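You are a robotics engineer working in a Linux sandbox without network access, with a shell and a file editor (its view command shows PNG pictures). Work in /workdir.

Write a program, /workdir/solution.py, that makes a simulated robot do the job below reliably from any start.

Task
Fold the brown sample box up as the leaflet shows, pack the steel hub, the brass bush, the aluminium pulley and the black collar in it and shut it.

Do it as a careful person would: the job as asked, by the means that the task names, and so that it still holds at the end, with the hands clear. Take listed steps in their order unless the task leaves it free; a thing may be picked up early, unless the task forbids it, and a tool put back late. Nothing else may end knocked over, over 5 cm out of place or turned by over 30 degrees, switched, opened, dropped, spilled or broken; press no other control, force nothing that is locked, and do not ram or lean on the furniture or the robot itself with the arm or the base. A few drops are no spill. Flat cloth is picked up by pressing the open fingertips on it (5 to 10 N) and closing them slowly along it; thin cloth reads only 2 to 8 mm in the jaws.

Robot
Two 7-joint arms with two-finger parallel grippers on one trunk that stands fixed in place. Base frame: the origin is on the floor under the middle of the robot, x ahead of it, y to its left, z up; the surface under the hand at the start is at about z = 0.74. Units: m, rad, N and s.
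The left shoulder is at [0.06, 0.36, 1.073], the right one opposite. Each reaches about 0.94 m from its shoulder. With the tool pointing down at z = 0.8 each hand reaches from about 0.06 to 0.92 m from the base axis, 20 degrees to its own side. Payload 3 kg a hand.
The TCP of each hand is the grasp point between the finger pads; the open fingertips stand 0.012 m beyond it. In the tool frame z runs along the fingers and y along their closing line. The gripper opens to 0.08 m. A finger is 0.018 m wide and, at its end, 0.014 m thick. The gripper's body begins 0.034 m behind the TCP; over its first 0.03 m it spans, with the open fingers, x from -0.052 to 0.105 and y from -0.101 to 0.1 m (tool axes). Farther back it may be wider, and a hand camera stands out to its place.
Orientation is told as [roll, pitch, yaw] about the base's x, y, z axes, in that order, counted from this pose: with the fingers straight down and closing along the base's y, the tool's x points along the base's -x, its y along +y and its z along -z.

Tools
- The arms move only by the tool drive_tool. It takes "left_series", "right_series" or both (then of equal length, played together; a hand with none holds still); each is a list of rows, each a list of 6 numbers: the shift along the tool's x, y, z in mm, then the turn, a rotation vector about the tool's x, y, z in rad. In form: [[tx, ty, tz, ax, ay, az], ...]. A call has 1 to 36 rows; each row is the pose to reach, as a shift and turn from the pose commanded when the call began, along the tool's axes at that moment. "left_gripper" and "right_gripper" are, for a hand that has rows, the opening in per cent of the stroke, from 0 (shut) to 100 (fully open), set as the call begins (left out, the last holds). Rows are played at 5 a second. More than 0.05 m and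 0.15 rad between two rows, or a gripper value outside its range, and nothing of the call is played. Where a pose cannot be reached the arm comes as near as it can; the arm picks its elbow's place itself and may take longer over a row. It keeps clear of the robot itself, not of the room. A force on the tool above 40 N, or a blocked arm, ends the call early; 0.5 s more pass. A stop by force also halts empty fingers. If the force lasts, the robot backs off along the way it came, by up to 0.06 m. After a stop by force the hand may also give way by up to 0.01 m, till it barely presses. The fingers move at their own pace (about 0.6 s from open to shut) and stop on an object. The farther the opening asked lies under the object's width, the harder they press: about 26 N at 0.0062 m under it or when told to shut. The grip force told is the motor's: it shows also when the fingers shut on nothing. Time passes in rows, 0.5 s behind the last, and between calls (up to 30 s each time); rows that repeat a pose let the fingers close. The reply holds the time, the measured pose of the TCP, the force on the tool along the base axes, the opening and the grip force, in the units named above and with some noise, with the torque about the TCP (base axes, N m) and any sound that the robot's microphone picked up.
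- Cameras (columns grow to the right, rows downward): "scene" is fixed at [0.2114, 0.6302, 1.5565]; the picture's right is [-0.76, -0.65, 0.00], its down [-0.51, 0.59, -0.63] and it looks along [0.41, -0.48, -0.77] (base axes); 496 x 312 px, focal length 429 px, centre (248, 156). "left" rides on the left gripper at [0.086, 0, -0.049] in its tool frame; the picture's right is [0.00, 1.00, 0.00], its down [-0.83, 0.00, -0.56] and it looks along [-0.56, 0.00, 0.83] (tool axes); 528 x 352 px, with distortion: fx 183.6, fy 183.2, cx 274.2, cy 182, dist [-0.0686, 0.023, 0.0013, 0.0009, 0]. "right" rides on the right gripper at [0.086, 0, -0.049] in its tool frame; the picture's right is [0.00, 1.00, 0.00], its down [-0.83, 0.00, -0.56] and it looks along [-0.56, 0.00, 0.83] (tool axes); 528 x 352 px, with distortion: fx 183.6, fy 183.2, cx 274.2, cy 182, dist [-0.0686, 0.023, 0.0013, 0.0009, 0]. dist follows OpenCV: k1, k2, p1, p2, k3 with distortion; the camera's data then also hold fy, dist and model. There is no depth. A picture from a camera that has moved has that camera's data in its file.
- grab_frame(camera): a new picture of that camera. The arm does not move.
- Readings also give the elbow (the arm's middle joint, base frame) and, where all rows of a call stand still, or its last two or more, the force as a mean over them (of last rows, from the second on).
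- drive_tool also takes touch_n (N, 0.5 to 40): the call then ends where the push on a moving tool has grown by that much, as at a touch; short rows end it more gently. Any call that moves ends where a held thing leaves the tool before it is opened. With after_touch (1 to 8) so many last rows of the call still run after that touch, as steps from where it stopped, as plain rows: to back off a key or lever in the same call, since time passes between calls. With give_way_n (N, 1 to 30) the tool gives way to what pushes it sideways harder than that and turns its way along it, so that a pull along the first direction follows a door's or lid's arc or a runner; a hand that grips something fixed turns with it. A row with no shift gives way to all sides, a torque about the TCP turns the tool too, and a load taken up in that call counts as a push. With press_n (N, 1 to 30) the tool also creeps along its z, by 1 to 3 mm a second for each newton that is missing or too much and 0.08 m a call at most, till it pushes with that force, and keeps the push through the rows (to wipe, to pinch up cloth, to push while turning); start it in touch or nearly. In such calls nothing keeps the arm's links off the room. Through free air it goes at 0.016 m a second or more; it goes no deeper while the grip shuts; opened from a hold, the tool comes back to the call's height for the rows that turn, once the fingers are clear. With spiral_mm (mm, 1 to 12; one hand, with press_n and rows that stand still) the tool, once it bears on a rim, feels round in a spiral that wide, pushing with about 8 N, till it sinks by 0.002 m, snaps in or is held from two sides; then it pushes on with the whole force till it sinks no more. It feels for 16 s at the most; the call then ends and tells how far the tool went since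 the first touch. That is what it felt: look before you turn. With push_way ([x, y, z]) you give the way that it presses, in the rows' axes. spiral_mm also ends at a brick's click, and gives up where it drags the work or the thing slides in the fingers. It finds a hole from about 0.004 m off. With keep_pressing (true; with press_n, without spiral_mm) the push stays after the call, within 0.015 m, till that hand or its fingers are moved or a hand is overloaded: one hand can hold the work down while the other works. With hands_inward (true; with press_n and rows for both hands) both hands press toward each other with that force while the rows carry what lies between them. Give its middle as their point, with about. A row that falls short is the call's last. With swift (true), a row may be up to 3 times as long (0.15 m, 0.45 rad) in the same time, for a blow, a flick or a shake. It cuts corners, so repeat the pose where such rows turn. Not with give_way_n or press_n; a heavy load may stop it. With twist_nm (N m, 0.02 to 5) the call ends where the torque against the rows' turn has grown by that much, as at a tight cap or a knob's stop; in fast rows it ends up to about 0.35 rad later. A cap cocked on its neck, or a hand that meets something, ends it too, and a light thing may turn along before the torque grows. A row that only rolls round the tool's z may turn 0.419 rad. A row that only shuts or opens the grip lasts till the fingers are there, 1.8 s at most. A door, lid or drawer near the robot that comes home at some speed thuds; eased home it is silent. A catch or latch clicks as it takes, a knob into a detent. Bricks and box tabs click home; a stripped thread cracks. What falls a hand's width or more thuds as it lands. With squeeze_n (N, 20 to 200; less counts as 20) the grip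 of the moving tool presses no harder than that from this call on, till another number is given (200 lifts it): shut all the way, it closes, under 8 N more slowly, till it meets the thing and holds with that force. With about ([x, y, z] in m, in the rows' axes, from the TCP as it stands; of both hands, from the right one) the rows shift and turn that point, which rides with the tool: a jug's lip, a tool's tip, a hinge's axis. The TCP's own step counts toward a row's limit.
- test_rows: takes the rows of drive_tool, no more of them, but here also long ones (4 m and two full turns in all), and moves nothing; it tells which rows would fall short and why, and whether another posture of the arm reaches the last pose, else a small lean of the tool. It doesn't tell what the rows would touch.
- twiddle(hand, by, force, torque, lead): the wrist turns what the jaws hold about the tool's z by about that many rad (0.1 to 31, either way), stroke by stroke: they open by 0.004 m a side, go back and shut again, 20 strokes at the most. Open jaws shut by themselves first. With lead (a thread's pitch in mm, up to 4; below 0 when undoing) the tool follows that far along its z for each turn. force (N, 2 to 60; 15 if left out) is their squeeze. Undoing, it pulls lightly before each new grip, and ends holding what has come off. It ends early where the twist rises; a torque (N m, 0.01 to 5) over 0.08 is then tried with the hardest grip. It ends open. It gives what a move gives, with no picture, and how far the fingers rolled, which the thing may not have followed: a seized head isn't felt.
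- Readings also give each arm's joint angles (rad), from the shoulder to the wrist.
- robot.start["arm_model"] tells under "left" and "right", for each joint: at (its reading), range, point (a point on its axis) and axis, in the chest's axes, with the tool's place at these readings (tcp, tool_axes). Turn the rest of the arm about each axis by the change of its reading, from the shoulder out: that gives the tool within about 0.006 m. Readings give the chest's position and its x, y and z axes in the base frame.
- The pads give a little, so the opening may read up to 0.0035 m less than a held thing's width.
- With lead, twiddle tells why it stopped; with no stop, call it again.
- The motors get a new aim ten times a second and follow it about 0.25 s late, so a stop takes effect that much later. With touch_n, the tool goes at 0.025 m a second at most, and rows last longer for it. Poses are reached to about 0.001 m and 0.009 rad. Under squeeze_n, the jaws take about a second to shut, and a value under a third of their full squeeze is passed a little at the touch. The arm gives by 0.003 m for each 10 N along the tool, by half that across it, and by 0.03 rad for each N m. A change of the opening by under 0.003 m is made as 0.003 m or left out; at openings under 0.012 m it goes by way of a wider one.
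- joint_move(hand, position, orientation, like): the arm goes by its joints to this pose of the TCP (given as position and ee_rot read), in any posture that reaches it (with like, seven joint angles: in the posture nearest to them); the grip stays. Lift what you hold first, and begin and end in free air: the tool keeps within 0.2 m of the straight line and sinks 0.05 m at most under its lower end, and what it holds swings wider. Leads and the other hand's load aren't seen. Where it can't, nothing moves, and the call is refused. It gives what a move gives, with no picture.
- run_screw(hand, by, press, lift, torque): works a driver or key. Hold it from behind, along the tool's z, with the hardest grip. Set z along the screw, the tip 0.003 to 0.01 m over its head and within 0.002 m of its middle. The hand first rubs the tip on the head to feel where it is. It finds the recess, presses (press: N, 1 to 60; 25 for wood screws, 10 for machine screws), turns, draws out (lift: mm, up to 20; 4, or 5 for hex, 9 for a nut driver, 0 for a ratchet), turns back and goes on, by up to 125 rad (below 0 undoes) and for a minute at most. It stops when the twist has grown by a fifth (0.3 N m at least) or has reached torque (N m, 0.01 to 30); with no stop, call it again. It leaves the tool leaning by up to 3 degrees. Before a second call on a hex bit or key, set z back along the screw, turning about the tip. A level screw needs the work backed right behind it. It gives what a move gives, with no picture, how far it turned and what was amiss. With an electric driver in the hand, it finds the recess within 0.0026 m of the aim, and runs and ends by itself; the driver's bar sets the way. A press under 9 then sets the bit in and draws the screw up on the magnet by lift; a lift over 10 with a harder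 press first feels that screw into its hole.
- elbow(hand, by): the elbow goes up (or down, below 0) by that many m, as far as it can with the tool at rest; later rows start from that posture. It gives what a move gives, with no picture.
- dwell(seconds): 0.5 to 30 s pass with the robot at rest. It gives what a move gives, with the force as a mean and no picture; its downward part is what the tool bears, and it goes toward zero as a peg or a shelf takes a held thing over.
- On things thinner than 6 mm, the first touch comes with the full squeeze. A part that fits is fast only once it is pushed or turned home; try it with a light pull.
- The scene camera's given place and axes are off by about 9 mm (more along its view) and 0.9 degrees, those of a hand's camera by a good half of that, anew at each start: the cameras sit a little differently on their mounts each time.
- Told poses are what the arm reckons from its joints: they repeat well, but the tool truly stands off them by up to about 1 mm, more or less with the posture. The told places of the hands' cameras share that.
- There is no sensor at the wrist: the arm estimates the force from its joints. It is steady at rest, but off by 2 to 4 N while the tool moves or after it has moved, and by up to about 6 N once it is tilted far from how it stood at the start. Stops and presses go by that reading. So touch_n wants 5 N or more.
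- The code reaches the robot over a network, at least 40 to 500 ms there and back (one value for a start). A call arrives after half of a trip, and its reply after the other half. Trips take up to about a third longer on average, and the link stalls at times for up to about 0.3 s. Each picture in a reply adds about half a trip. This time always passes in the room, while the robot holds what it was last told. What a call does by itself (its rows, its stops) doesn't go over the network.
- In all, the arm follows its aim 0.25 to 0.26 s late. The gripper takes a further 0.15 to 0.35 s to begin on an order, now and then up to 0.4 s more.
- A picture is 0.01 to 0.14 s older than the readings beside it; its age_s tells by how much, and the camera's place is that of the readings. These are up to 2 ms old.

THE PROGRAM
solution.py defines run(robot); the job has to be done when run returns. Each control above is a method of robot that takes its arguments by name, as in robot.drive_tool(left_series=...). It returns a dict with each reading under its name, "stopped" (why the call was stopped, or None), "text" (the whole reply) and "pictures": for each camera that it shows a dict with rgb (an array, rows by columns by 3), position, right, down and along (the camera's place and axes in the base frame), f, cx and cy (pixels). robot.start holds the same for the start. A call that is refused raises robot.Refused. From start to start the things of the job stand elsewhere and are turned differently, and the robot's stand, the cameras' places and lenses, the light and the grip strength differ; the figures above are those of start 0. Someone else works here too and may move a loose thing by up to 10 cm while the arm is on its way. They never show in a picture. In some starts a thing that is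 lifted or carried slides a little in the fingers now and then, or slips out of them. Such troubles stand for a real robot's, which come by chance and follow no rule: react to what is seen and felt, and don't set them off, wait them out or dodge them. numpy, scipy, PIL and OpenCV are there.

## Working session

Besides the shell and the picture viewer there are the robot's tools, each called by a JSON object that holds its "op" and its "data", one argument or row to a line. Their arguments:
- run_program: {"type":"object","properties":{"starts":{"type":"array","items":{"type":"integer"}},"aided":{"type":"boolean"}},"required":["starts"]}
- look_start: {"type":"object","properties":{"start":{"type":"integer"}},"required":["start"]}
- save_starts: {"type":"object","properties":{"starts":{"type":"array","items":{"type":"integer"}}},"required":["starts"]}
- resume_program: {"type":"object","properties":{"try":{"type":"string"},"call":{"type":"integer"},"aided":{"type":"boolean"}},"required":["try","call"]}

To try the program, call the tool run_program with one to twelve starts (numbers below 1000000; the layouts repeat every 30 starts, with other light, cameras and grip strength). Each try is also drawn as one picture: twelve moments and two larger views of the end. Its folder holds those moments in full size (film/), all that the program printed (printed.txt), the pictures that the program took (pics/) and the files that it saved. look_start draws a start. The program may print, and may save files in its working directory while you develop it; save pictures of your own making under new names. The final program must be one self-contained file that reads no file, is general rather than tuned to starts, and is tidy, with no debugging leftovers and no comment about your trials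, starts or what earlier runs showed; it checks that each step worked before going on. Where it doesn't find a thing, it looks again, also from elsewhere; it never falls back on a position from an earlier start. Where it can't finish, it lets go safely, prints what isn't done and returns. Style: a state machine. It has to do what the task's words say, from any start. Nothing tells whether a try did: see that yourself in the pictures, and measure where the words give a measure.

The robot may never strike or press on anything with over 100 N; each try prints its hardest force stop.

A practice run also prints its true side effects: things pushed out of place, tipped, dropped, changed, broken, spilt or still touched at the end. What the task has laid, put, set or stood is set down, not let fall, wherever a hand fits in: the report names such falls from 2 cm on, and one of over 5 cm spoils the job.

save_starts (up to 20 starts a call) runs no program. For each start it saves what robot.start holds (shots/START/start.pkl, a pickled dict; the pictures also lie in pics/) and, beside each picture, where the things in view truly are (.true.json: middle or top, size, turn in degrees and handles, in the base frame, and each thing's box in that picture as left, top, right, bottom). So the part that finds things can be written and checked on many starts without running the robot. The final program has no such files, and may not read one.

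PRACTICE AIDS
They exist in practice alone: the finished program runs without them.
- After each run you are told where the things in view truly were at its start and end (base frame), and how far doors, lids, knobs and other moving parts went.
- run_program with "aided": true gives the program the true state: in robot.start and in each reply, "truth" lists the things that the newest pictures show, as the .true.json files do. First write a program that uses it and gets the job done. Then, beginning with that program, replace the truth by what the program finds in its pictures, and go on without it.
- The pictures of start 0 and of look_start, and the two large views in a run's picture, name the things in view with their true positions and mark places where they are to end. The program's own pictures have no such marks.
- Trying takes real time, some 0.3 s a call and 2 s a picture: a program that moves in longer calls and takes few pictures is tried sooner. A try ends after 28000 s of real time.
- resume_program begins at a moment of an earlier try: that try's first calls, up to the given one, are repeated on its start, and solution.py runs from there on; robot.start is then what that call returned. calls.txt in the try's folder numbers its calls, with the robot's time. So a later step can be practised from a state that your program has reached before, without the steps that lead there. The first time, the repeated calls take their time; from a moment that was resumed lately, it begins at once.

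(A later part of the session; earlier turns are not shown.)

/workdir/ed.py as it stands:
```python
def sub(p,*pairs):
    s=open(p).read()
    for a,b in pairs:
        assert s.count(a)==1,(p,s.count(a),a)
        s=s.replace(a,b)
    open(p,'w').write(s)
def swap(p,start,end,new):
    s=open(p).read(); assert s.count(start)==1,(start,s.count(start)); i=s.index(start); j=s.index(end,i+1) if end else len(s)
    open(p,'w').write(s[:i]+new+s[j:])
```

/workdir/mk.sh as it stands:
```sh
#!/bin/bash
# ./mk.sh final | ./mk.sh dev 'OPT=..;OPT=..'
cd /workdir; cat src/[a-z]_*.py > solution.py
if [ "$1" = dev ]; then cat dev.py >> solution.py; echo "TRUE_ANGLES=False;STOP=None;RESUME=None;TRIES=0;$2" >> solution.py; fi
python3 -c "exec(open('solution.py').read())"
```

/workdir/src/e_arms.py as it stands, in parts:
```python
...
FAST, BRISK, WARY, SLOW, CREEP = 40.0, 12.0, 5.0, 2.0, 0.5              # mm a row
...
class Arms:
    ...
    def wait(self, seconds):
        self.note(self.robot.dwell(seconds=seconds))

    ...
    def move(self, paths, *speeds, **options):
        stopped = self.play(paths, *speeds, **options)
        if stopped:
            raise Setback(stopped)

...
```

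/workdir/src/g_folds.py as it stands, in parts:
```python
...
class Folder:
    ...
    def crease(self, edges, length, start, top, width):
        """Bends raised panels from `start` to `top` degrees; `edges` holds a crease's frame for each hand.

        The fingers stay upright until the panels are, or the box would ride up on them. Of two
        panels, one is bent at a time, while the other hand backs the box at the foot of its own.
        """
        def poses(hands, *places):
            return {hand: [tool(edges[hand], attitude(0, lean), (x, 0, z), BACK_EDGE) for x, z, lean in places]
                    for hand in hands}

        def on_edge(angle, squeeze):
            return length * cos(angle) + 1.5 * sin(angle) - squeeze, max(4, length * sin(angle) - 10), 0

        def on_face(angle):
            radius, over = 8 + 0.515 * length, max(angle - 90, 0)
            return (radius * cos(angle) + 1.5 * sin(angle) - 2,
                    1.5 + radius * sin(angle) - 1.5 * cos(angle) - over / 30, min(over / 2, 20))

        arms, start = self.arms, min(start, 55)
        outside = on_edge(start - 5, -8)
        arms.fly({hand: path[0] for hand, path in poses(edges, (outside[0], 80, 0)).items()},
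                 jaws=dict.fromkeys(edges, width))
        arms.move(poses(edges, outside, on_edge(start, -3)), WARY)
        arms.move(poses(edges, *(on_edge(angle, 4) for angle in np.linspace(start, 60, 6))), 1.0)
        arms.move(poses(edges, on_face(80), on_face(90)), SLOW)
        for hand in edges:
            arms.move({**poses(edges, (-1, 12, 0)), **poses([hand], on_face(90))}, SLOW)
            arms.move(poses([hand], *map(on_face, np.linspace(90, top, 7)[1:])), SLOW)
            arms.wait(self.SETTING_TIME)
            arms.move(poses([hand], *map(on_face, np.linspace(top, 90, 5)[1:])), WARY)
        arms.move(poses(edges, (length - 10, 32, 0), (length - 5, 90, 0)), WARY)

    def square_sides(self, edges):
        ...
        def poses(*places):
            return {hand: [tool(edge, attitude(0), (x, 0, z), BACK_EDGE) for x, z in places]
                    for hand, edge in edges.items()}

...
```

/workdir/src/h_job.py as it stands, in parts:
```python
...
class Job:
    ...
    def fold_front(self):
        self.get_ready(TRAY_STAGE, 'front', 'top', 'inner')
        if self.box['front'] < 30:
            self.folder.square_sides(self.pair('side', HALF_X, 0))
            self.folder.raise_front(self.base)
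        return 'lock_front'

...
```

{"op": "run_program", "data": {
  "starts": [1,4,13,10,16],
  "aided": true
}}

```text
start 1: the program ran to its end; ended at 606 s after 240 calls; force stops 0; side effects: none; picture: runs/089_start1/film.png
truly, at the start (base frame, m): brown sample box middle [0.664, 0.223, 0.741], turned 13.0 degrees; steel hub middle [0.481, -0.196, 0.75], turned 3.0 degrees; brown sample box inside top [0.664, 0.225, 0.743], turned 13.0 degrees; brass bush middle [0.643, 0.001, 0.75], turned -10.0 degrees; aluminium pulley middle [0.643, -0.072, 0.75], turned -78.0 degrees; black collar middle [0.503, 0.011, 0.748], turned 73.0 degrees; brown sample box left back ear middle [0.534, 0.296, 0.741], turned to 0.0 degrees (shut 90.0, open 0.0); brown sample box left side middle [0.556, 0.198, 0.741], turned to 0.0 degrees (shut 90.0, open 0.0); brown sample box left lid wing middle [0.522, 0.395, 0.741], turned to 0.0 degrees (shut 90.0, open 0.0); brown sample box left front ear middle [0.579, 0.099, 0.741], turned to -0.0 degrees (shut 90.0, open 0.0); brown sample box back wall middle [0.641, 0.321, 0.741], turned to -0.0 degrees (shut 90.0, open 0.0); brown sample box lid middle [0.62, 0.415, 0.741], turned to 0.0 degrees (shut 90.0, open 0.0); brown sample box inner wall middle [0.699, 0.072, 0.741], turned to 0.0 degrees (shut 90.0, open 0.0); brown sample box wall top middle [0.693, 0.098, 0.741], turned to -0.0 degrees (shut 90.0, open 0.0); brown sample box front wall middle [0.687, 0.125, 0.741], turned to -0.0 degrees (shut 90.0, open 0.0); brown sample box lid flap middle [0.6, 0.503, 0.741], turned to 0.0 degrees (shut 90.0, open 0.0)
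truly, at the end (base frame, m): brown sample box middle [0.515, 0.062, 0.742], turned -25.0 degrees; steel hub middle [0.437, -0.251, 0.75], turned 3.0 degrees; brown sample box inside top [0.515, 0.063, 0.743], turned -25.0 degrees; brass bush middle [0.757, -0.075, 0.75], turned -10.0 degrees; aluminium pulley middle [0.699, -0.129, 0.75], turned -78.0 degrees; black collar middle [0.645, -0.183, 0.748], turned 73.0 degrees; brown sample box right front ear middle [0.561, -0.074, 0.762], turned to 0.0 degrees (shut 90.0, open 0.0); brown sample box lid flap middle [0.638, 0.321, 0.742], turned to 0.0 degrees (shut 90.0, open 0.0); brown sample box inner wall middle [0.448, -0.079, 0.742], turned to -0.0 degrees (shut 90.0, open 0.0); brown sample box wall top middle [0.46, -0.054, 0.742], turned to -0.0 degrees (shut 90.0, open 0.0); brown sample box front wall middle [0.471, -0.03, 0.742], turned to 0.4 degrees (shut 90.0, open 0.0); brown sample box left front ear middle [0.382, 0.016, 0.767], turned to -33.1 degrees (shut 90.0, open 0.0); brown sample box lid middle [0.599, 0.239, 0.741], turned to 0.0 degrees (shut 90.0, open 0.0); brown sample box left lid wing middle [0.509, 0.285, 0.742], turned to 1.4 degrees (shut 90.0, open 0.0); brown sample box right side middle [0.605, 0.019, 0.762], turned to 57.0 degrees (shut 90.0, open 0.0); brown sample box right lid wing middle [0.691, 0.199, 0.742], turned to 0.0 degrees (shut 90.0, open 0.0)
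truly, parts that move: brown sample box left back ear turns from 90 (shut) to 0 (open) degrees: 0 at the start, -61.6 to 0 on the way, -33.4 at the end; brown sample box left side turns from 90 (shut) to 0 (open) degrees: 0 at the start, 0 to 157.1 on the way, 93.8 at the end; brown sample box left lid wing turns from 90 (shut) to 0 (open) degrees: 0 at the start, 0 to 1.5 on the way, 1.4 at the end; brown sample box left front ear turns from 90 (shut) to 0 (open) degrees: -0 at the start, -61.2 to -0 on the way, -33.1 at the end; brown sample box back wall turns from 90 (shut) to 0 (open) degrees: -0 at the start, -0.1 to 2.2 on the way, -0 at the end; brown sample box lid turns from 90 (shut) to 0 (open) degrees: 0 at the start, 0 to 0.1 on the way, 0 at the end; brown sample box inner wall turns from 90 (shut) to 0 (open) degrees: 0 at the start, 0 to 0 on the way, -0 at the end; brown sample box wall top turns from 90 (shut) to 0 (open) degrees: -0 at the start, -0 to -0 on the way, -0 at the end
[0] == survey 
[26] == lay_blank  [[540.0, 48.0], [484.0, -112.0]]
[143] == fold_sides 
Setback while folding the sides up: the right side stands at 54 degrees
[216] == fold_sides Ls88 Rs54 Lf-12 Lb-13
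Setback while folding the sides up: the right side stands at 57 degrees
Not done: folding the sides up, turning the ears in, folding the front wall up, locking the inner wall, folding the wings, folding the flap, folding the back wall up, packing the parts, shutting the lid
[240] end Ls94 Rs57 Lf-33 Lb-33 clicks0 [  63.1 -315.8   10. ] [277.3 -20.   10. ] [247.9 -93.6  10. ] [ 222.1 -165.5    8. ]

start 4: the program ran to its end; ended at 602 s after 244 calls; force stops 0; side effects: none; picture: runs/089_start4/film.png
truly, at the start (base frame, m): brown sample box middle [0.51, 0.124, 0.741], turned -28.0 degrees; steel hub middle [0.645, -0.054, 0.75], turned 148.0 degrees; brown sample box inside top [0.511, 0.126, 0.743], turned -28.0 degrees; brass bush middle [0.529, -0.131, 0.75], turned -128.0 degrees; aluminium pulley middle [0.455, -0.132, 0.75], turned -108.0 degrees; black collar middle [0.297, -0.079, 0.748], turned 157.0 degrees; brown sample box lid middle [0.602, 0.298, 0.741], turned to 0.0 degrees (shut 90.0, open 0.0); brown sample box back wall middle [0.557, 0.213, 0.741], turned to -0.0 degrees (shut 90.0, open 0.0); brown sample box right lid wing middle [0.692, 0.254, 0.741], turned to 0.0 degrees (shut 90.0, open 0.0); brown sample box right back ear middle [0.655, 0.161, 0.741], turned to 0.0 degrees (shut 90.0, open 0.0); brown sample box left lid wing middle [0.514, 0.347, 0.741], turned to 0.0 degrees (shut 90.0, open 0.0); brown sample box lid flap middle [0.644, 0.378, 0.741], turned to 0.0 degrees (shut 90.0, open 0.0); brown sample box left back ear middle [0.459, 0.264, 0.741], turned to 0.0 degrees (shut 90.0, open 0.0); brown sample box right side middle [0.608, 0.072, 0.741], turned to 0.0 degrees (shut 90.0, open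 0.0); brown sample box left side middle [0.412, 0.176, 0.741], turned to 0.0 degrees (shut 90.0, open 0.0); leaflet middle [0.852, 0.084, 0.873], turned -88.0 degrees
truly, at the end (base frame, m): brown sample box middle [0.412, 0.089, 0.742], turned -27.0 degrees; steel hub middle [0.681, -0.08, 0.75], turned 138.0 degrees; brown sample box inside top [0.413, 0.09, 0.743], turned -27.0 degrees; brass bush middle [0.576, -0.179, 0.75], turned -128.0 degrees; aluminium pulley middle [0.338, -0.234, 0.75], turned -63.0 degrees; black collar middle [0.404, -0.278, 0.748], turned -163.0 degrees; brown sample box right front ear middle [0.456, -0.048, 0.761], turned to 0.0 degrees (shut 90.0, open 0.0); brown sample box lid flap middle [0.541, 0.345, 0.741], turned to 0.0 degrees (shut 90.0, open 0.0); brown sample box inner wall middle [0.343, -0.05, 0.742], turned to -0.0 degrees (shut 90.0, open 0.0); brown sample box wall top middle [0.355, -0.026, 0.742], turned to -0.0 degrees (shut 90.0, open 0.0); brown sample box lid middle [0.5, 0.264, 0.741], turned to 0.0 degrees (shut 90.0, open 0.0); brown sample box front wall middle [0.367, -0.001, 0.742], turned to 0.5 degrees (shut 90.0, open 0.0); brown sample box right lid wing middle [0.591, 0.222, 0.742], turned to 0.0 degrees (shut 90.0, open 0.0); brown sample box right side middle [0.502, 0.044, 0.761], turned to 53.8 degrees (shut 90.0, open 0.0); brown sample box left lid wing middle [0.412, 0.312, 0.742], turned to 1.4 degrees (shut 90.0, open 0.0); brown sample box left front ear middle [0.277, 0.051, 0.768], turned to -43.8 degrees (shut 90.0, open 0.0)
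truly, parts that move: brown sample box lid turns from 90 (shut) to 0 (open) degrees: 0 at the start, 0 to 0.2 on the way, 0 at the end; brown sample box back wall turns from 90 (shut) to 0 (open) degrees: -0 at the start, -0.2 to 2.1 on the way, -0 at the end; brown sample box right lid wing turns from 90 (shut) to 0 (open) degrees: 0 at the start, 0 to 0 on the way, 0 at the end; brown sample box right back ear turns from 90 (shut) to 0 (open) degrees: 0 at the start, 0 to 0.1 on the way, 0.1 at the end; brown sample box left lid wing turns from 90 (shut) to 0 (open) degrees: 0 at the start, 0 to 1.5 on the way, 1.4 at the end; brown sample box lid flap turns from 90 (shut) to 0 (open) degrees: 0 at the start, 0 to 0 on the way, 0 at the end; brown sample box left back ear turns from 90 (shut) to 0 (open) degrees: 0 at the start, -77.2 to 0 on the way, -44.1 at the end; brown sample box right side turns from 90 (shut) to 0 (open) degrees: 0 at the start, 0 to 93 on the way, 53.8 at the end
[0] == survey 
[25] == lay_blank  [[492.0, 48.0], [412.0, -112.0]]
Setback while laying the blank ready: the part is not where it was seen
[46] == lay_blank  [[492.0, 48.0], [412.0, -112.0]]
[148] == fold_sides 
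Setback while folding the sides up: the right side stands at 54 degrees
[220] == fold_sides Ls88 Rs54 Lf-12 Lb-13
Setback while folding the sides up: the right side stands at 54 degrees
Not done: folding the sides up, turning the ears in, folding the front wall up, locking the inner wall, folding the wings, folding the flap, folding the back wall up, packing the parts, shutting the lid
[244] end Ls97 Rs54 Lf-44 Lb-44 clicks0 [315.8 -30.   10. ] [ 266.5 -165.6   10. ] [  78.7 -321.7   10. ] [ 157.4 -331.4    8. ]

start 13: the program ran to its end; ended at 498 s after 211 calls; force stops 0; side effects: none; picture: runs/089_start13/film.png
truly, at the start (base frame, m): brown sample box middle [0.508, 0.151, 0.741], turned 0.0 degrees; steel hub middle [0.575, -0.122, 0.75], turned 137.0 degrees; brown sample box inside top [0.508, 0.153, 0.743], turned 0.0 degrees; brass bush middle [0.431, -0.043, 0.75], turned -177.0 degrees; aluminium pulley middle [0.55, -0.251, 0.75], turned -21.0 degrees; black collar middle [0.46, -0.185, 0.748], turned 71.0 degrees; brown sample box back wall middle [0.508, 0.252, 0.741], turned to -0.0 degrees (shut 90.0, open 0.0); brown sample box right back ear middle [0.618, 0.252, 0.741], turned to 0.0 degrees (shut 90.0, open 0.0); brown sample box right side middle [0.619, 0.152, 0.741], turned to 0.0 degrees (shut 90.0, open 0.0); brown sample box lid middle [0.508, 0.348, 0.741], turned to 0.0 degrees (shut 90.0, open 0.0); brown sample box right lid wing middle [0.608, 0.351, 0.741], turned to 0.0 degrees (shut 90.0, open 0.0); brown sample box left back ear middle [0.398, 0.251, 0.741], turned to 0.0 degrees (shut 90.0, open 0.0); brown sample box left side middle [0.398, 0.151, 0.741], turned to 0.0 degrees (shut 90.0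, open 0.0); brown sample box left lid wing middle [0.407, 0.35, 0.741], turned to 0.0 degrees (shut 90.0, open 0.0); brown sample box front wall middle [0.509, 0.051, 0.741], turned to -0.0 degrees (shut 90.0, open 0.0); brown sample box right front ear middle [0.619, 0.049, 0.741], turned to -0.0 degrees (shut 90.0, open 0.0)
truly, at the end (base frame, m): brown sample box middle [0.474, 0.061, 0.742], turned -24.0 degrees; steel hub middle [0.612, -0.168, 0.75], turned 136.0 degrees; brown sample box inside top [0.475, 0.062, 0.743], turned -24.0 degrees; brass bush middle [0.484, -0.283, 0.75], turned 163.0 degrees; aluminium pulley middle [0.55, -0.251, 0.75], turned -21.0 degrees; black collar middle [0.4, -0.259, 0.748], turned 71.0 degrees; brown sample box right front ear middle [0.525, -0.074, 0.761], turned to 0.0 degrees (shut 90.0, open 0.0); brown sample box lid flap middle [0.591, 0.323, 0.742], turned to 0.0 degrees (shut 90.0, open 0.0); brown sample box inner wall middle [0.412, -0.081, 0.742], turned to -0.0 degrees (shut 90.0, open 0.0); brown sample box wall top middle [0.423, -0.057, 0.742], turned to 0.0 degrees (shut 90.0, open 0.0); brown sample box front wall middle [0.434, -0.032, 0.742], turned to 0.4 degrees (shut 90.0, open 0.0); brown sample box left front ear middle [0.343, 0.013, 0.767], turned to -34.2 degrees (shut 90.0, open 0.0); brown sample box lid middle [0.554, 0.24, 0.741], turned to 0.0 degrees (shut 90.0, open 0.0); leaflet middle [0.846, 0.263, 0.873], turned -79.0 degrees; brown sample box right side middle [0.566, 0.02, 0.761], turned to 54.7 degrees (shut 90.0, open 0.0); brown sample box left lid wing middle [0.464, 0.283, 0.742], turned to 1.4 degrees (shut 90.0, open 0.0)
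truly, parts that move: brown sample box back wall turns from 90 (shut) to 0 (open) degrees: -0 at the start, -0.1 to 2.1 on the way, -0 at the end; brown sample box right back ear turns from 90 (shut) to 0 (open) degrees: 0 at the start, 0 to 0.1 on the way, 0.1 at the end; brown sample box right side turns from 90 (shut) to 0 (open) degrees: 0 at the start, 0 to 94.3 on the way, 54.7 at the end; brown sample box lid turns from 90 (shut) to 0 (open) degrees: 0 at the start, 0 to 0 on the way, 0 at the end; brown sample box right lid wing turns from 90 (shut) to 0 (open) degrees: 0 at the start, 0 to 0.1 on the way, 0.1 at the end; brown sample box left back ear turns from 90 (shut) to 0 (open) degrees: 0 at the start, -62.5 to 0 on the way, -34.5 at the end; brown sample box left side turns from 90 (shut) to 0 (open) degrees: 0 at the start, 0 to 157.3 on the way, 94 at the end; brown sample box left lid wing turns from 90 (shut) to 0 (open) degrees: 0 at the start, 0 to 1.5 on the way, 1.4 at the end
[0] == survey 
[25] == lay_blank  [[500.0, 48.0], [436.0, -112.0]]
[115] == fold_sides 
Setback while folding the sides up: the right side stands at 54 degrees
[187] == fold_sides Ls88 Rs54 Lf-12 Lb-13
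Setback while folding the sides up: the right side stands at 55 degrees
Not done: folding the sides up, turning the ears in, folding the front wall up, locking the inner wall, folding the wings, folding the flap, folding the back wall up, packing the parts, shutting the lid
[211] end Ls94 Rs55 Lf-34 Lb-34 clicks0 [ 218.5 -152.7   10. ] [ 148.2 -309.8   10. ] [ 195.6 -253.8   10. ] [  61.7 -322.     8. ]

start 10: the program ran to its end; ended at 588 s after 267 calls; force stops 0; side effects: none; picture: runs/089_start10/film.png
truly, at the start (base frame, m): brown sample box middle [0.658, 0.276, 0.741], turned 157.0 degrees; steel hub middle [0.614, -0.221, 0.75], turned 62.0 degrees; brown sample box inside top [0.658, 0.275, 0.743], turned 157.0 degrees; brass bush middle [0.824, -0.016, 0.75], turned 143.0 degrees; aluminium pulley middle [0.8, -0.243, 0.75], turned 126.0 degrees; black collar middle [0.628, -0.142, 0.748], turned -124.0 degrees; brown sample box right back ear middle [0.518, 0.226, 0.741], turned to 0.0 degrees (shut 90.0, open 0.0); brown sample box right side middle [0.556, 0.319, 0.741], turned to 0.0 degrees (shut 90.0, open 0.0); brown sample box lid flap middle [0.548, 0.011, 0.741], turned to 0.0 degrees (shut 90.0, open 0.0); brown sample box back wall middle [0.62, 0.183, 0.741], turned to -0.0 degrees (shut 90.0, open 0.0); brown sample box right lid wing middle [0.489, 0.131, 0.741], turned to 0.0 degrees (shut 90.0, open 0.0); brown sample box right front ear middle [0.596, 0.413, 0.741], turned to -0.0 degrees (shut 90.0, open 0.0); brown sample box lid middle [0.583, 0.095, 0.741], turned to 0.0 degrees (shut 90.0, open 0.0); brown sample box front wall middle [0.697, 0.369, 0.741], turned to -0.0 degrees (shut 90.0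, open 0.0); brown sample box left lid wing middle [0.674, 0.054, 0.741], turned to 0.0 degrees (shut 90.0, open 0.0); brown sample box wall top middle [0.708, 0.395, 0.741], turned to -0.0 degrees (shut 90.0, open 0.0)
truly, at the end (base frame, m): brown sample box middle [0.538, 0.084, 0.742], turned -25.0 degrees; steel hub middle [0.661, -0.266, 0.75], turned 62.0 degrees; brown sample box inside top [0.539, 0.086, 0.743], turned -25.0 degrees; brass bush middle [0.79, -0.152, 0.75], turned 165.0 degrees; aluminium pulley middle [0.8, -0.243, 0.75], turned 126.0 degrees; black collar middle [0.718, -0.214, 0.748], turned -144.0 degrees; brown sample box right front ear middle [0.585, -0.051, 0.762], turned to 0.0 degrees (shut 90.0, open 0.0); brown sample box lid flap middle [0.659, 0.345, 0.741], turned to 0.0 degrees (shut 90.0, open 0.0); brown sample box inner wall middle [0.473, -0.056, 0.742], turned to -0.0 degrees (shut 90.0, open 0.0); brown sample box wall top middle [0.484, -0.032, 0.742], turned to 0.0 degrees (shut 90.0, open 0.0); brown sample box front wall middle [0.495, -0.007, 0.742], turned to 0.6 degrees (shut 90.0, open 0.0); brown sample box right lid wing middle [0.713, 0.223, 0.742], turned to 0.1 degrees (shut 90.0, open 0.0); brown sample box lid middle [0.621, 0.262, 0.741], turned to 0.0 degrees (shut 90.0, open 0.0); brown sample box right side middle [0.628, 0.042, 0.762], turned to 57.9 degrees (shut 90.0, open 0.0); brown sample box left front ear middle [0.404, 0.042, 0.768], turned to -42.5 degrees (shut 90.0, open 0.0); brown sample box left lid wing middle [0.531, 0.307, 0.742], turned to 1.4 degrees (shut 90.0, open 0.0)
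truly, parts that move: brown sample box right back ear turns from 90 (shut) to 0 (open) degrees: 0 at the start, 0 to 0.1 on the way, 0.1 at the end; brown sample box right side turns from 90 (shut) to 0 (open) degrees: 0 at the start, 0 to 108.5 on the way, 57.9 at the end; brown sample box lid flap turns from 90 (shut) to 0 (open) degrees: 0 at the start, 0 to 0 on the way, 0 at the end; brown sample box back wall turns from 90 (shut) to 0 (open) degrees: -0 at the start, -0 to 1.2 on the way, -0 at the end; brown sample box right lid wing turns from 90 (shut) to 0 (open) degrees: 0 at the start, 0 to 0.1 on the way, 0.1 at the end; brown sample box right front ear turns from 90 (shut) to 0 (open) degrees: -0 at the start, -0 to -0 on the way, 0 at the end; brown sample box lid turns from 90 (shut) to 0 (open) degrees: 0 at the start, 0 to 0 on the way, 0 at the end; brown sample box front wall turns from 90 (shut) to 0 (open) degrees: -0 at the start, -0 to 1.6 on the way, 0.6 at the end
[0] == survey 
[26] == lay_blank  [[612.0, 48.0], [556.0, -144.0]]
[169] == fold_sides 
Setback while folding the sides up: the right side stands at 62 degrees
[243] == fold_sides Ls88 Rs62 Lf-13 Lb-13
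Setback while folding the sides up: the right side stands at 58 degrees
Not done: folding the sides up, turning the ears in, folding the front wall up, locking the inner wall, folding the wings, folding the flap, folding the back wall up, packing the parts, shutting the lid
[267] end Ls97 Rs58 Lf-42 Lb-43 clicks0 [ 259.3 -265.6   10. ] [ 328.1 -107.8   10. ] [ 375.6 -186.    10. ] [ 289.1 -194.4    8. ]

start 16: the program ran to its end; ended at 506 s after 234 calls; force stops 0; side effects: none; picture: runs/089_start16/film.png
truly, at the start (base frame, m): brown sample box middle [0.568, 0.276, 0.741], turned -8.0 degrees; steel hub middle [0.838, -0.129, 0.75], turned 171.0 degrees; brown sample box inside top [0.568, 0.278, 0.743], turned -8.0 degrees; brass bush middle [0.666, -0.1, 0.75], turned 51.0 degrees; aluminium pulley middle [0.679, -0.171, 0.75], turned 167.0 degrees; black collar middle [0.807, 0.081, 0.748], turned -126.0 degrees; brown sample box back wall middle [0.581, 0.376, 0.741], turned to -0.0 degrees (shut 90.0, open 0.0); brown sample box right side middle [0.678, 0.262, 0.741], turned to 0.0 degrees (shut 90.0, open 0.0); brown sample box right back ear middle [0.691, 0.361, 0.741], turned to 0.0 degrees (shut 90.0, open 0.0); brown sample box left side middle [0.458, 0.291, 0.741], turned to 0.0 degrees (shut 90.0, open 0.0); brown sample box front wall middle [0.555, 0.176, 0.741], turned to -0.0 degrees (shut 90.0, open 0.0); brown sample box left back ear middle [0.472, 0.39, 0.741], turned to 0.0 degrees (shut 90.0, open 0.0); brown sample box wall top middle [0.551, 0.149, 0.741], turned to -0.0 degrees (shut 90.0, open 0.0); brown sample box right front ear middle [0.664, 0.16, 0.741], turned to -0.0 degrees (shut 90.0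, open 0.0); brown sample box lid middle [0.594, 0.471, 0.741], turned to 0.0 degrees (shut 90.0, open 0.0); brown sample box left front ear middle [0.445, 0.189, 0.741], turned to -0.0 degrees (shut 90.0, open 0.0)
truly, at the end (base frame, m): brown sample box middle [0.572, 0.012, 0.742], turned -26.0 degrees; steel hub middle [0.789, -0.14, 0.75], turned 171.0 degrees; brown sample box inside top [0.573, 0.014, 0.743], turned -26.0 degrees; brass bush middle [0.636, -0.227, 0.75], turned 50.0 degrees; aluminium pulley middle [0.696, -0.18, 0.75], turned 167.0 degrees; black collar middle [0.804, -0.216, 0.748], turned -146.0 degrees; leaflet middle [0.872, 0.406, 0.873], turned -81.0 degrees; brown sample box right front ear middle [0.618, -0.124, 0.761], turned to 0.0 degrees (shut 90.0, open 0.0); brown sample box lid flap middle [0.697, 0.271, 0.742], turned to 0.0 degrees (shut 90.0, open 0.0); brown sample box inner wall middle [0.505, -0.128, 0.743], turned to -0.0 degrees (shut 90.0, open 0.0); brown sample box wall top middle [0.516, -0.103, 0.742], turned to 0.1 degrees (shut 90.0, open 0.0); brown sample box front wall middle [0.528, -0.079, 0.742], turned to 0.8 degrees (shut 90.0, open 0.0); brown sample box left front ear middle [0.444, -0.039, 0.765], turned to -12.7 degrees (shut 90.0, open 0.0); brown sample box lid middle [0.657, 0.189, 0.741], turned to 0.0 degrees (shut 90.0, open 0.0); brown sample box left lid wing middle [0.569, 0.235, 0.742], turned to 1.5 degrees (shut 90.0, open 0.0); brown sample box right side middle [0.663, -0.032, 0.761], turned to 53.2 degrees (shut 90.0, open 0.0)
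truly, parts that move: brown sample box back wall turns from 90 (shut) to 0 (open) degrees: -0 at the start, -0.1 to 2.1 on the way, -0 at the end; brown sample box right side turns from 90 (shut) to 0 (open) degrees: 0 at the start, 0 to 102.4 on the way, 53.2 at the end; brown sample box right back ear turns from 90 (shut) to 0 (open) degrees: 0 at the start, 0 to 0.1 on the way, 0.1 at the end; brown sample box left side turns from 90 (shut) to 0 (open) degrees: 0 at the start, 0 to 148.1 on the way, 88.4 at the end; brown sample box front wall turns from 90 (shut) to 0 (open) degrees: -0 at the start, -0 to 1.5 on the way, 0.8 at the end; brown sample box left back ear turns from 90 (shut) to 0 (open) degrees: 0 at the start, -27.8 to 0 on the way, -12.8 at the end; brown sample box wall top turns from 90 (shut) to 0 (open) degrees: -0 at the start, -0 to 0.2 on the way, 0.1 at the end; brown sample box right front ear turns from 90 (shut) to 0 (open) degrees: -0 at the start, -0 to -0 on the way, 0 at the end
[0] == survey 
[26] == lay_blank  [[580.0, 8.0], [524.0, -112.0]]
[130] == fold_sides 
Setback while folding the sides up: the left hand fell short
[154] == fold_sides 
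Setback while folding the sides up: the right side stands at 53 degrees
Not done: folding the sides up, turning the ears in, folding the front wall up, locking the inner wall, folding the wings, folding the flap, folding the back wall up, packing the parts, shutting the lid
[234] end Ls88 Rs53 Lf-13 Lb-13 clicks0 [261.4 -42.2  10. ] [ 161.6 -187.2   10. ] [ 195.1 -118.7   10. ] [ 308.  -104.1    8. ]
```

```bash
cd /workdir && grep "crease" runs/089_start13/trace.txt | cut -c1-170 | head -14;  grep -B2 "fell short" runs/089_start16/trace.txt | cut -c1-330
```

```text
166 t344 crease:965/fly:633 L(-150.9,0.5,79.9)F(1,1,0)w70 R(151.7,1.5,80.2)F(-2,1,2)w70 er-81j0.1,0.5 |  
167 t348 fold_sides:1417/crease:967 L(-143.9,0.8,7.8)F(0,-1,-1)w70 R(145.4,1.5,8.2)F(-0,-0,-0)w70 |  
168 t356 fold_sides:1417/crease:968 L(-127.6,1.0,27.8)F(-5,-1,-2)w70 R(120.0,1.0,30.1)F(5,2,0)w70 | Ls50 Rs61 
169 t358 fold_sides:1417/crease:968 L(-123.9,0.6,31.4)F(-4,-0,-1)w70 R(115.0,1.0,33.0)F(4,1,1)w70 | Ls55 Rs69 
170 t361 fold_sides:1417/crease:969 L(-97.4,0.1,34.8)F(-3,-0,1)w70 R(96.0,0.0,34.9)F(4,1,-0)w70 | Ls90 Rs93 
171 t364 fold_sides:1417/crease:971 L(-96.8,0.2,33.6)F(-4,-0,-0)w70 R(96.6,1.5,13.6)F(3,1,4)w70 | Ls92 
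172 t368 fold_sides:1417/crease:972 L(-69.4,0.3,20.8)F(-9,1,16)w69 | Ls141 Lf-7 Lb-8 
173 t379 crease:973/wait:571 | Ls146 Lf-22 Lb-22 
174 t381 fold_sides:1417/crease:974 L(-82.4,1.1,33.9)F(-0,0,1)w70 | Ls115 Rs78 Lf-9 Lb-10 
175 t385 fold_sides:1417/crease:971 L(-95.2,0.6,11.4)F(-2,-1,2)w70 R(96.7,1.2,34.6)F(0,1,-1)w70 | Ls106 Rs85 B2 
176 t389 fold_sides:1417/crease:972 R(97.0,1.6,18.1)F(23,1,1)w70 | Ls145 Rs69 Lf-19 Lb-19 F1 B1 
177 t400 crease:973/wait:571 | Ls148 Lf-28 Lb-28 
178 t402 fold_sides:1417/crease:974 R(107.2,1.2,34.4)F(-1,2,-1)w70 | Ls144 Rs72 Lf-23 Lb-23 
179 t407 fold_sides:1417/crease:975 L(-126.8,0.7,89.2)F(2,-1,-2)w70 R(152.4,1.0,89.8)F(-1,1,-0)w70 | Ls88 Rs54 Lf-12 Lb-13 B-0 
148 t278 feel_edge:905/slide:893 L(-151.6,-0.6,1.0)F(-3,1,6)w32 |  
149 t279 feel_edge:905/slide:893 L(-151.6,-0.6,1.0)F(-3,1,6)w32 |  
!! Setback while folding the sides up: the left hand fell short
```

```bash
cd /workdir && python3 - <<'E'
from ed import *
g='src/g_folds.py'
sub(g,("""        for hand in edges:
            arms.move({**poses(edges, (-1, 12, 0)), **poses([hand], on_face(90))}, SLOW)
            arms.move(poses([hand], *map(on_face, np.linspace(90, top, 7)[1:])), SLOW)
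            arms.wait(self.SETTING_TIME)
            arms.move(poses([hand], *map(on_face, np.linspace(top, 90, 5)[1:])), WARY)
        arms.move(poses(edges, (length - 10, 32, 0), (length - 5, 90, 0)), WARY)
""","""        for hand in list(edges)[1:]:
            arms.move(poses([hand], (-1, 12, 0)), SLOW)
        for hand in edges:
            arms.move(poses([hand], *map(on_face, np.linspace(90, top, 7))), SLOW)
        arms.wait(self.SETTING_TIME)
        arms.move(poses(edges, *map(on_face, np.linspace(top, 80, 6)), (length - 10, 32, 0), (length - 5, 90, 0)), WARY)
"""),("""Of two
        panels, one is bent at a time, while the other hand backs the box at the foot of its own.""","""Of two
        panels, the first is bent while the other hand backs the box at the foot of the second."""))
E
sed -n 140,150p runs/089_start16/trace.txt | cut -c1-250;  grep -n "fell short" -B14 runs/089_start16/trace.txt | cut -c1-200 | head -20; ./mk.sh dev 'TRUE_ANGLES=True;TRIES=2;RESUME=("089_start13",115)'
```

```text
138 t260 hold_down:875/press:695 R(40.3,-20.5,6.3)F(-0,0,4)w56 |  
139 t262 hold_down:875/press:701 R(40.3,-20.5,6.1)F(-3,-3,14)w56 |  
140 t263 hold_down:875/press:701 R(40.3,-20.5,6.1)F(-4,-4,18)w56 |  
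141 t264 hold_down:875/press:701 R(40.4,-20.5,6.0)F(-5,-5,20)w56 |  
142 t265 feel_edge:898/fly:633 L(-151.9,-0.0,30.5)F(-0,-0,-2)w32 |  
143 t267 lift_edge:915/feel_edge:899 L(-151.3,-0.2,5.4)F(-0,-1,-1)w32 |  
144 t270 lift_edge:915/feel_edge:900 L(-151.8,-0.5,0.9)F(-1,-1,5)w32 |  
145 t273 feel_edge:902/slide:893 L(-151.7,-0.3,1.0)F(-2,1,6)w32 |  
146 t275 feel_edge:905/slide:893 L(-151.7,-0.3,1.0)F(-2,1,6)w32 |  the arm can: row 6 (row 6: the arm would meet the other arm; short by 0.003 m and 0.0 rad) [-0.4  0.8  0.9  2.3 -1.2  0.7  1.1] [ 0.3  0.7  0.2  2.   0.4  0.2 -1. ]
147 t276 feel_edge:905/slide:893 L(-151.6,-0.6,1.0)F(-3,1,6)w32 |  
148 t278 feel_edge:905/slide:893 L(-151.6,-0.6,1.0)F(-3,1,6)w32 |  
138-136 t255 hold_down:874/fly:633 R(40.7,-20.5,33.3)F(0,1,0)w56 |  
139-137 t257 hold_down:875/press:693 R(40.2,-20.6,11.9)F(0,0,1)w56 |  
140-138 t260 hold_down:875/press:695 R(40.3,-20.5,6.3)F(-0,0,4)w56 |  
141-139 t262 hold_down:875/press:701 R(40.3,-20.5,6.1)F(-3,-3,14)w56 |  
142-140 t263 hold_down:875/press:701 R(40.3,-20.5,6.1)F(-4,-4,18)w56 |  
143-141 t264 hold_down:875/press:701 R(40.4,-20.5,6.0)F(-5,-5,20)w56 |  
144-142 t265 feel_edge:898/fly:633 L(-151.9,-0.0,30.5)F(-0,-0,-2)w32 |  
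145-143 t267 lift_edge:915/feel_edge:899 L(-151.3,-0.2,5.4)F(-0,-1,-1)w32 |  
146-144 t270 lift_edge:915/feel_edge:900 L(-151.8,-0.5,0.9)F(-1,-1,5)w32 |  
147-145 t273 feel_edge:902/slide:893 L(-151.7,-0.3,1.0)F(-2,1,6)w32 |  
148-146 t275 feel_edge:905/slide:893 L(-151.7,-0.3,1.0)F(-2,1,6)w32 |  the arm can: row 6 (row 6: the arm would meet the other arm; short by 0.003 m and 0.0 rad) [-0.4  0.8  0.9  2.3 -1.2  0.7  1.1] [
149-147 t276 feel_edge:905/slide:893 L(-151.6,-0.6,1.0)F(-3,1,6)w32 |  
150-148 t278 feel_edge:905/slide:893 L(-151.6,-0.6,1.0)F(-3,1,6)w32 |  
151-149 t279 feel_edge:905/slide:893 L(-151.6,-0.6,1.0)F(-3,1,6)w32 |  
152:!! Setback while folding the sides up: the left hand fell short
```

{"op": "resume_program", "data": {
  "try": "089_start13",
  "call": 115,
  "aided": true
}}

```text
start 13: the program ran to its end; ended at 653 s after 151 calls; force stops 0; side effects: none; picture: runs/090_start13/film.png
truly, at the start (base frame, m): brown sample box middle [0.508, 0.151, 0.741], turned 0.0 degrees; steel hub middle [0.575, -0.122, 0.75], turned 137.0 degrees; brown sample box inside top [0.508, 0.153, 0.743], turned 0.0 degrees; brass bush middle [0.431, -0.043, 0.75], turned -177.0 degrees; aluminium pulley middle [0.55, -0.251, 0.75], turned -21.0 degrees; black collar middle [0.46, -0.185, 0.748], turned 71.0 degrees; brown sample box back wall middle [0.508, 0.252, 0.741], turned to -0.0 degrees (shut 90.0, open 0.0); brown sample box right back ear middle [0.618, 0.252, 0.741], turned to 0.0 degrees (shut 90.0, open 0.0); brown sample box right side middle [0.619, 0.152, 0.741], turned to 0.0 degrees (shut 90.0, open 0.0); brown sample box lid middle [0.508, 0.348, 0.741], turned to 0.0 degrees (shut 90.0, open 0.0);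 brown sample box right lid wing middle [0.608, 0.351, 0.741], turned to 0.0 degrees (shut 90.0, open 0.0); brown sample box left back ear middle [0.398, 0.251, 0.741], turned to 0.0 degrees (shut 90.0, open 0.0); brown sample box left side middle [0.398, 0.151, 0.741], turned to 0.0 degrees (shut 90.0, open 0.0); brown sample box left lid wing middle [0.407, 0.35, 0.741], turned to 0.0 degrees (shut 90.0, open 0.0); brown sample box front wall middle [0.509, 0.051, 0.741], turned to -0.0 degrees (shut 90.0, open 0.0); brown sample box right front ear middle [0.619, 0.049, 0.741], turned to -0.0 degrees (shut 90.0, open 0.0)
truly, at the end (base frame, m): brown sample box middle [0.508, 0.048, 0.742], turned -24.0 degrees; steel hub middle [0.612, -0.168, 0.75], turned 136.0 degrees; brown sample box inside top [0.509, 0.049, 0.743], turned -24.0 degrees; brass bush middle [0.484, -0.283, 0.75], turned 163.0 degrees; aluminium pulley middle [0.55, -0.251, 0.75], turned -21.0 degrees; black collar middle [0.4, -0.259, 0.748], turned 71.0 degrees; brown sample box inner wall middle [0.453, -0.074, 0.792], turned to 1.2 degrees (shut 90.0, open 0.0); brown sample box wall top middle [0.459, -0.062, 0.768], turned to 28.8 degrees (shut 90.0, open 0.0); brown sample box right front ear middle [0.531, -0.046, 0.768], turned to 84.5 degrees (shut 90.0, open 0.0); brown sample box front wall middle [0.468, -0.041, 0.754], turned to 29.7 degrees (shut 90.0, open 0.0); brown sample box lid flap middle [0.627, 0.31, 0.742], turned to 0.0 degrees (shut 90.0, open 0.0); brown sample box left front ear middle [0.424, 0.003, 0.767], turned to 84.8 degrees (shut 90.0, open 0.0); leaflet middle [0.846, 0.263, 0.873], turned -79.0 degrees; brown sample box lid middle [0.589, 0.227, 0.741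], turned to 0.0 degrees (shut 90.0, open 0.0); brown sample box left lid wing middle [0.499, 0.271, 0.742], turned to 0.1 degrees (shut 90.0, open 0.0); brown sample box right side middle [0.589, 0.012, 0.766], turned to 85.7 degrees (shut 90.0, open 0.0)
truly, parts that move: brown sample box back wall turns from 90 (shut) to 0 (open) degrees: -0 at the start, -0.1 to 6.2 on the way, -0 at the end; brown sample box right back ear turns from 90 (shut) to 0 (open) degrees: 0 at the start, -18.8 to 142.4 on the way, 84.3 at the end; brown sample box right side turns from 90 (shut) to 0 (open) degrees: 0 at the start, 0 to 144.5 on the way, 85.7 at the end; brown sample box lid turns from 90 (shut) to 0 (open) degrees: 0 at the start, 0 to 1.2 on the way, 0 at the end; brown sample box right lid wing turns from 90 (shut) to 0 (open) degrees: 0 at the start, 0 to 0.1 on the way, 0.1 at the end; brown sample box left back ear turns from 90 (shut) to 0 (open) degrees: 0 at the start, -25.3 to 142.2 on the way, 84.4 at the end; brown sample box left side turns from 90 (shut) to 0 (open) degrees: 0 at the start, 0 to 146.7 on the way, 86.9 at the end; brown sample box left lid wing turns from 90 (shut) to 0 (open) degrees: 0 at the start, 0 to 0.1 on the way, 0.1 at the end
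[115] == fold_sides 
[177] == fold_ears Ls88 Rs86 Lf-11 Rf-6 Lb-12 Rb-7
[222] == fold_front Ls82 Rs82 Lf85 Rf84 Lb85 Rb84
[250] == lock_front Ls88 Rs86 Lf85 Rf84 Lb84 Rb84 F30 Top29
Setback while locking the inner wall: the front wall did not rise
[258] == lock_front Ls87 Rs86 Lf85 Rf84 Lb84 Rb84 F30 Top29
Setback while locking the inner wall: the front wall did not rise
Not done: locking the inner wall, folding the wings, folding the flap, folding the back wall up, packing the parts, shutting the lid
[266] end Ls87 Rs86 Lf85 Rf84 Lb84 Rb84 F30 Top29 clicks0 [ 183.2 -154.1   10. ] [ 113.7 -311.5   10. ] [ 160.7 -255.2   10. ] [  27.2 -324.1    8. ]
```

```bash
cd /workdir && grep -E "crease|raise_front|look err" runs/090_start13/trace.txt | cut -c1-170 | grep -v "fly\|press" | head -40; tail -n 2 runs/090_start13/calls.txt | cut -c1-200; sed -i "s/if self.box\['front'\] < 30:/if self.box['front'] < 18:/" src/h_job.py; ./mk.sh dev 'TRUE_ANGLES=True;TRIES=1;RESUME=("090_start13",250)'
```

```text
# [118] look err(0.2,0.9,0.1) fit0.91 Ls0-1 Rs0-1
# [141] look err(0.3,1.3,0.2) fit0.89 Ls21-1 Rs0-1
# [164] look err(0.1,1.1,0.1) fit0.88 Ls21-1 Rs25-3
166 t345 fold_sides:1417/crease:967 L(-144.6,0.8,6.6)F(-0,-1,-2)w70 R(145.0,1.4,7.3)F(-1,1,-0)w70 |  
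167 t353 fold_sides:1417/crease:968 L(-127.1,0.3,28.1)F(-6,-0,-1)w70 R(121.0,1.5,29.7)F(5,1,0)w70 | Ls51 Rs60 
168 t355 fold_sides:1417/crease:968 L(-122.6,0.7,32.0)F(-4,-0,-2)w70 R(114.8,1.3,33.0)F(3,1,1)w70 | Ls57 Rs69 
169 t358 fold_sides:1417/crease:969 L(-100.8,0.6,35.0)F(-3,-1,-0)w70 R(92.7,2.3,35.4)F(4,0,0)w70 | Ls86 Rs98 
170 t361 fold_sides:1417/crease:971 R(96.7,2.0,12.9)F(2,2,2)w70 | Ls92 Rs93 
171 t366 fold_sides:1417/crease:973 L(-68.6,1.1,20.9)F(-11,1,15)w70 | Ls142 Lf-8 Lb-8 
172 t372 fold_sides:1417/crease:973 R(70.6,2.8,22.2)F(7,-2,16)w70 | Ls146 Rs140 Lf-23 Rf-5 Lb-24 Rb-6 
173 t383 crease:974/wait:571 | Rs144 Lf-25 Rf-18 Lb-25 Rb-19 
174 t390 fold_sides:1417/crease:975 L(-139.7,0.7,89.7)F(1,0,-1)w70 R(139.0,2.4,90.4)F(-1,1,-2)w70 | Ls88 Rs86 Lf-11 Rf-6 Lb-12 Rb-7 
# [177] look err(0.2,0.9,0.1) fit0.75 Ls88+2 Rs86+2
# [180] look err(0.4,0.9,0.1) fit0.83 Lf-11+1 Rf-6+1
# [200] look err(-0.3,0.9,0.0) fit0.82 Lf85+1 Rf84+6
# [203] look err(-0.2,1.0,0.1) fit0.84 Lb-12+3 Rb-7+1
# [222] look err(0.0,1.0,0.1) fit0.87 Lb85-61 Rb84-62
# [225] look err(-0.1,0.9,0.1) fit0.82 F0+1 Top0-5 In-0-0
238 t588 raise_front:1033/feel_edge:899 R(0.5,-194.3,5.0)F(-2,2,2)w80 |  
239 t591 raise_front:1033/feel_edge:900 R(0.7,-194.6,0.9)F(-1,1,7)w80 |  
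243 t601 fold_front:1438/raise_front:1035 R(-0.5,-190.1,2.7)F(-1,-7,7)w80 |  
244 t608 fold_front:1438/raise_front:1037 R(0.1,-155.2,68.9)F(-1,-4,0)w80 | F23 Top29 In14 
245 t610 fold_front:1438/raise_front:1039 R(-1.2,-128.9,72.3)F(-1,-3,1)w80 | F21 Top56 In9 B5 Lid1 
246 t616 raise_front:1040/wait:571 |  
247 t618 fold_front:1438/raise_front:1039 R(-0.8,-106.4,72.7)F(-0,-3,2)w80 | F56 Top35 In1 B6 
248 t624 raise_front:1040/wait:571 |  
249 t626 fold_front:1438/raise_front:1041 R(-0.7,-170.2,100.2)F(-2,2,2)w80 | F30 Top29 B-0 Lid0 
250 t628 raise_front:1042/rise:689 L(-2.5,159.1,87.3)F(2,-2,-1)w80 |  
# [253] look err(0.4,1.7,0.1) fit0.65 F30+1 Top29-9 In1+8
# [261] look err(0.3,1.5,0.1) fit0.85 F30-0 Top29-4 In1+3
265 650.9 s drive_tool
266 652.5 s drive_tool
```

{"op": "resume_program", "data": {
  "try": "090_start13",
  "call": 250,
  "aided": true
}}

```text
start 13: the program ran to its end; ended at 693 s after 31 calls; force stops 0; side effects: none; picture: runs/091_start13/film.png
truly, at the start (base frame, m): brown sample box middle [0.508, 0.151, 0.741], turned 0.0 degrees; steel hub middle [0.575, -0.122, 0.75], turned 137.0 degrees; brown sample box inside top [0.508, 0.153, 0.743], turned 0.0 degrees; brass bush middle [0.431, -0.043, 0.75], turned -177.0 degrees; aluminium pulley middle [0.55, -0.251, 0.75], turned -21.0 degrees; black collar middle [0.46, -0.185, 0.748], turned 71.0 degrees; brown sample box back wall middle [0.508, 0.252, 0.741], turned to -0.0 degrees (shut 90.0, open 0.0); brown sample box right back ear middle [0.618, 0.252, 0.741], turned to 0.0 degrees (shut 90.0, open 0.0); brown sample box right side middle [0.619, 0.152, 0.741], turned to 0.0 degrees (shut 90.0, open 0.0); brown sample box lid middle [0.508,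 0.348, 0.741], turned to 0.0 degrees (shut 90.0, open 0.0); brown sample box right lid wing middle [0.608, 0.351, 0.741], turned to 0.0 degrees (shut 90.0, open 0.0); brown sample box left back ear middle [0.398, 0.251, 0.741], turned to 0.0 degrees (shut 90.0, open 0.0); brown sample box left side middle [0.398, 0.151, 0.741], turned to 0.0 degrees (shut 90.0, open 0.0); brown sample box left lid wing middle [0.407, 0.35, 0.741], turned to 0.0 degrees (shut 90.0, open 0.0); brown sample box front wall middle [0.509, 0.051, 0.741], turned to -0.0 degrees (shut 90.0, open 0.0); brown sample box right front ear middle [0.619, 0.049, 0.741], turned to -0.0 degrees (shut 90.0, open 0.0)
truly, at the end (base frame, m): brown sample box middle [0.509, 0.046, 0.741], turned -24.0 degrees; steel hub middle [0.612, -0.168, 0.75], turned 136.0 degrees; brown sample box inside top [0.509, 0.048, 0.743], turned -24.0 degrees; brass bush middle [0.484, -0.283, 0.75], turned 163.0 degrees; aluminium pulley middle [0.55, -0.251, 0.75], turned -21.0 degrees; black collar middle [0.4, -0.259, 0.748], turned 71.0 degrees; brown sample box inner wall middle [0.474, -0.031, 0.799], turned to 37.4 degrees (shut 90.0, open 0.0); brown sample box wall top middle [0.466, -0.049, 0.783], turned to 56.6 degrees (shut 90.0, open 0.0); brown sample box right front ear middle [0.531, -0.047, 0.767], turned to 84.6 degrees (shut 90.0, open 0.0); brown sample box front wall middle [0.471, -0.037, 0.761], turned to 52.0 degrees (shut 90.0, open 0.0); brown sample box lid flap middle [0.627, 0.308, 0.742], turned to 0.0 degrees (shut 90.0, open 0.0); brown sample box left front ear middle [0.425, 0.001, 0.766], turned to 85.9 degrees (shut 90.0, open 0.0); leaflet middle [0.846, 0.263, 0.873], turned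 -79.0 degrees; brown sample box lid middle [0.589, 0.225, 0.742], turned to -0.1 degrees (shut 90.0, open 0.0); brown sample box left lid wing middle [0.499, 0.269, 0.742], turned to 0.1 degrees (shut 90.0, open 0.0); brown sample box right side middle [0.589, 0.01, 0.766], turned to 86.3 degrees (shut 90.0, open 0.0)
truly, parts that move: brown sample box back wall turns from 90 (shut) to 0 (open) degrees: -0 at the start, -0.1 to 6.2 on the way, 0.1 at the end; brown sample box right back ear turns from 90 (shut) to 0 (open) degrees: 0 at the start, -18.8 to 142.4 on the way, 84.1 at the end; brown sample box right side turns from 90 (shut) to 0 (open) degrees: 0 at the start, 0 to 144.5 on the way, 86.3 at the end; brown sample box lid turns from 90 (shut) to 0 (open) degrees: 0 at the start, -0.1 to 1.2 on the way, -0.1 at the end; brown sample box right lid wing turns from 90 (shut) to 0 (open) degrees: 0 at the start, 0 to 0.1 on the way, 0.1 at the end; brown sample box left back ear turns from 90 (shut) to 0 (open) degrees: 0 at the start, -25.3 to 142.2 on the way, 84.2 at the end; brown sample box left side turns from 90 (shut) to 0 (open) degrees: 0 at the start, 0 to 146.7 on the way, 88.1 at the end; brown sample box left lid wing turns from 90 (shut) to 0 (open) degrees: 0 at the start, 0 to 0.1 on the way, 0.1 at the end
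[250] == lock_front Ls88 Rs86 Lf85 Rf84 Lb84 Rb84 F30 Top29
Setback while locking the inner wall: the front stands at 52 degrees
Not done: locking the inner wall, folding the wings, folding the flap, folding the back wall up, packing the parts, shutting the lid
[281] end Ls88 Rs86 Lf86 Rf85 Lb84 Rb84 F52 Top57 In37 clicks0 [ 182.  -152.9   10. ] [ 112.5 -310.3   10. ] [ 159.5 -254.    10. ] [  26.1 -322.9    8. ]
```

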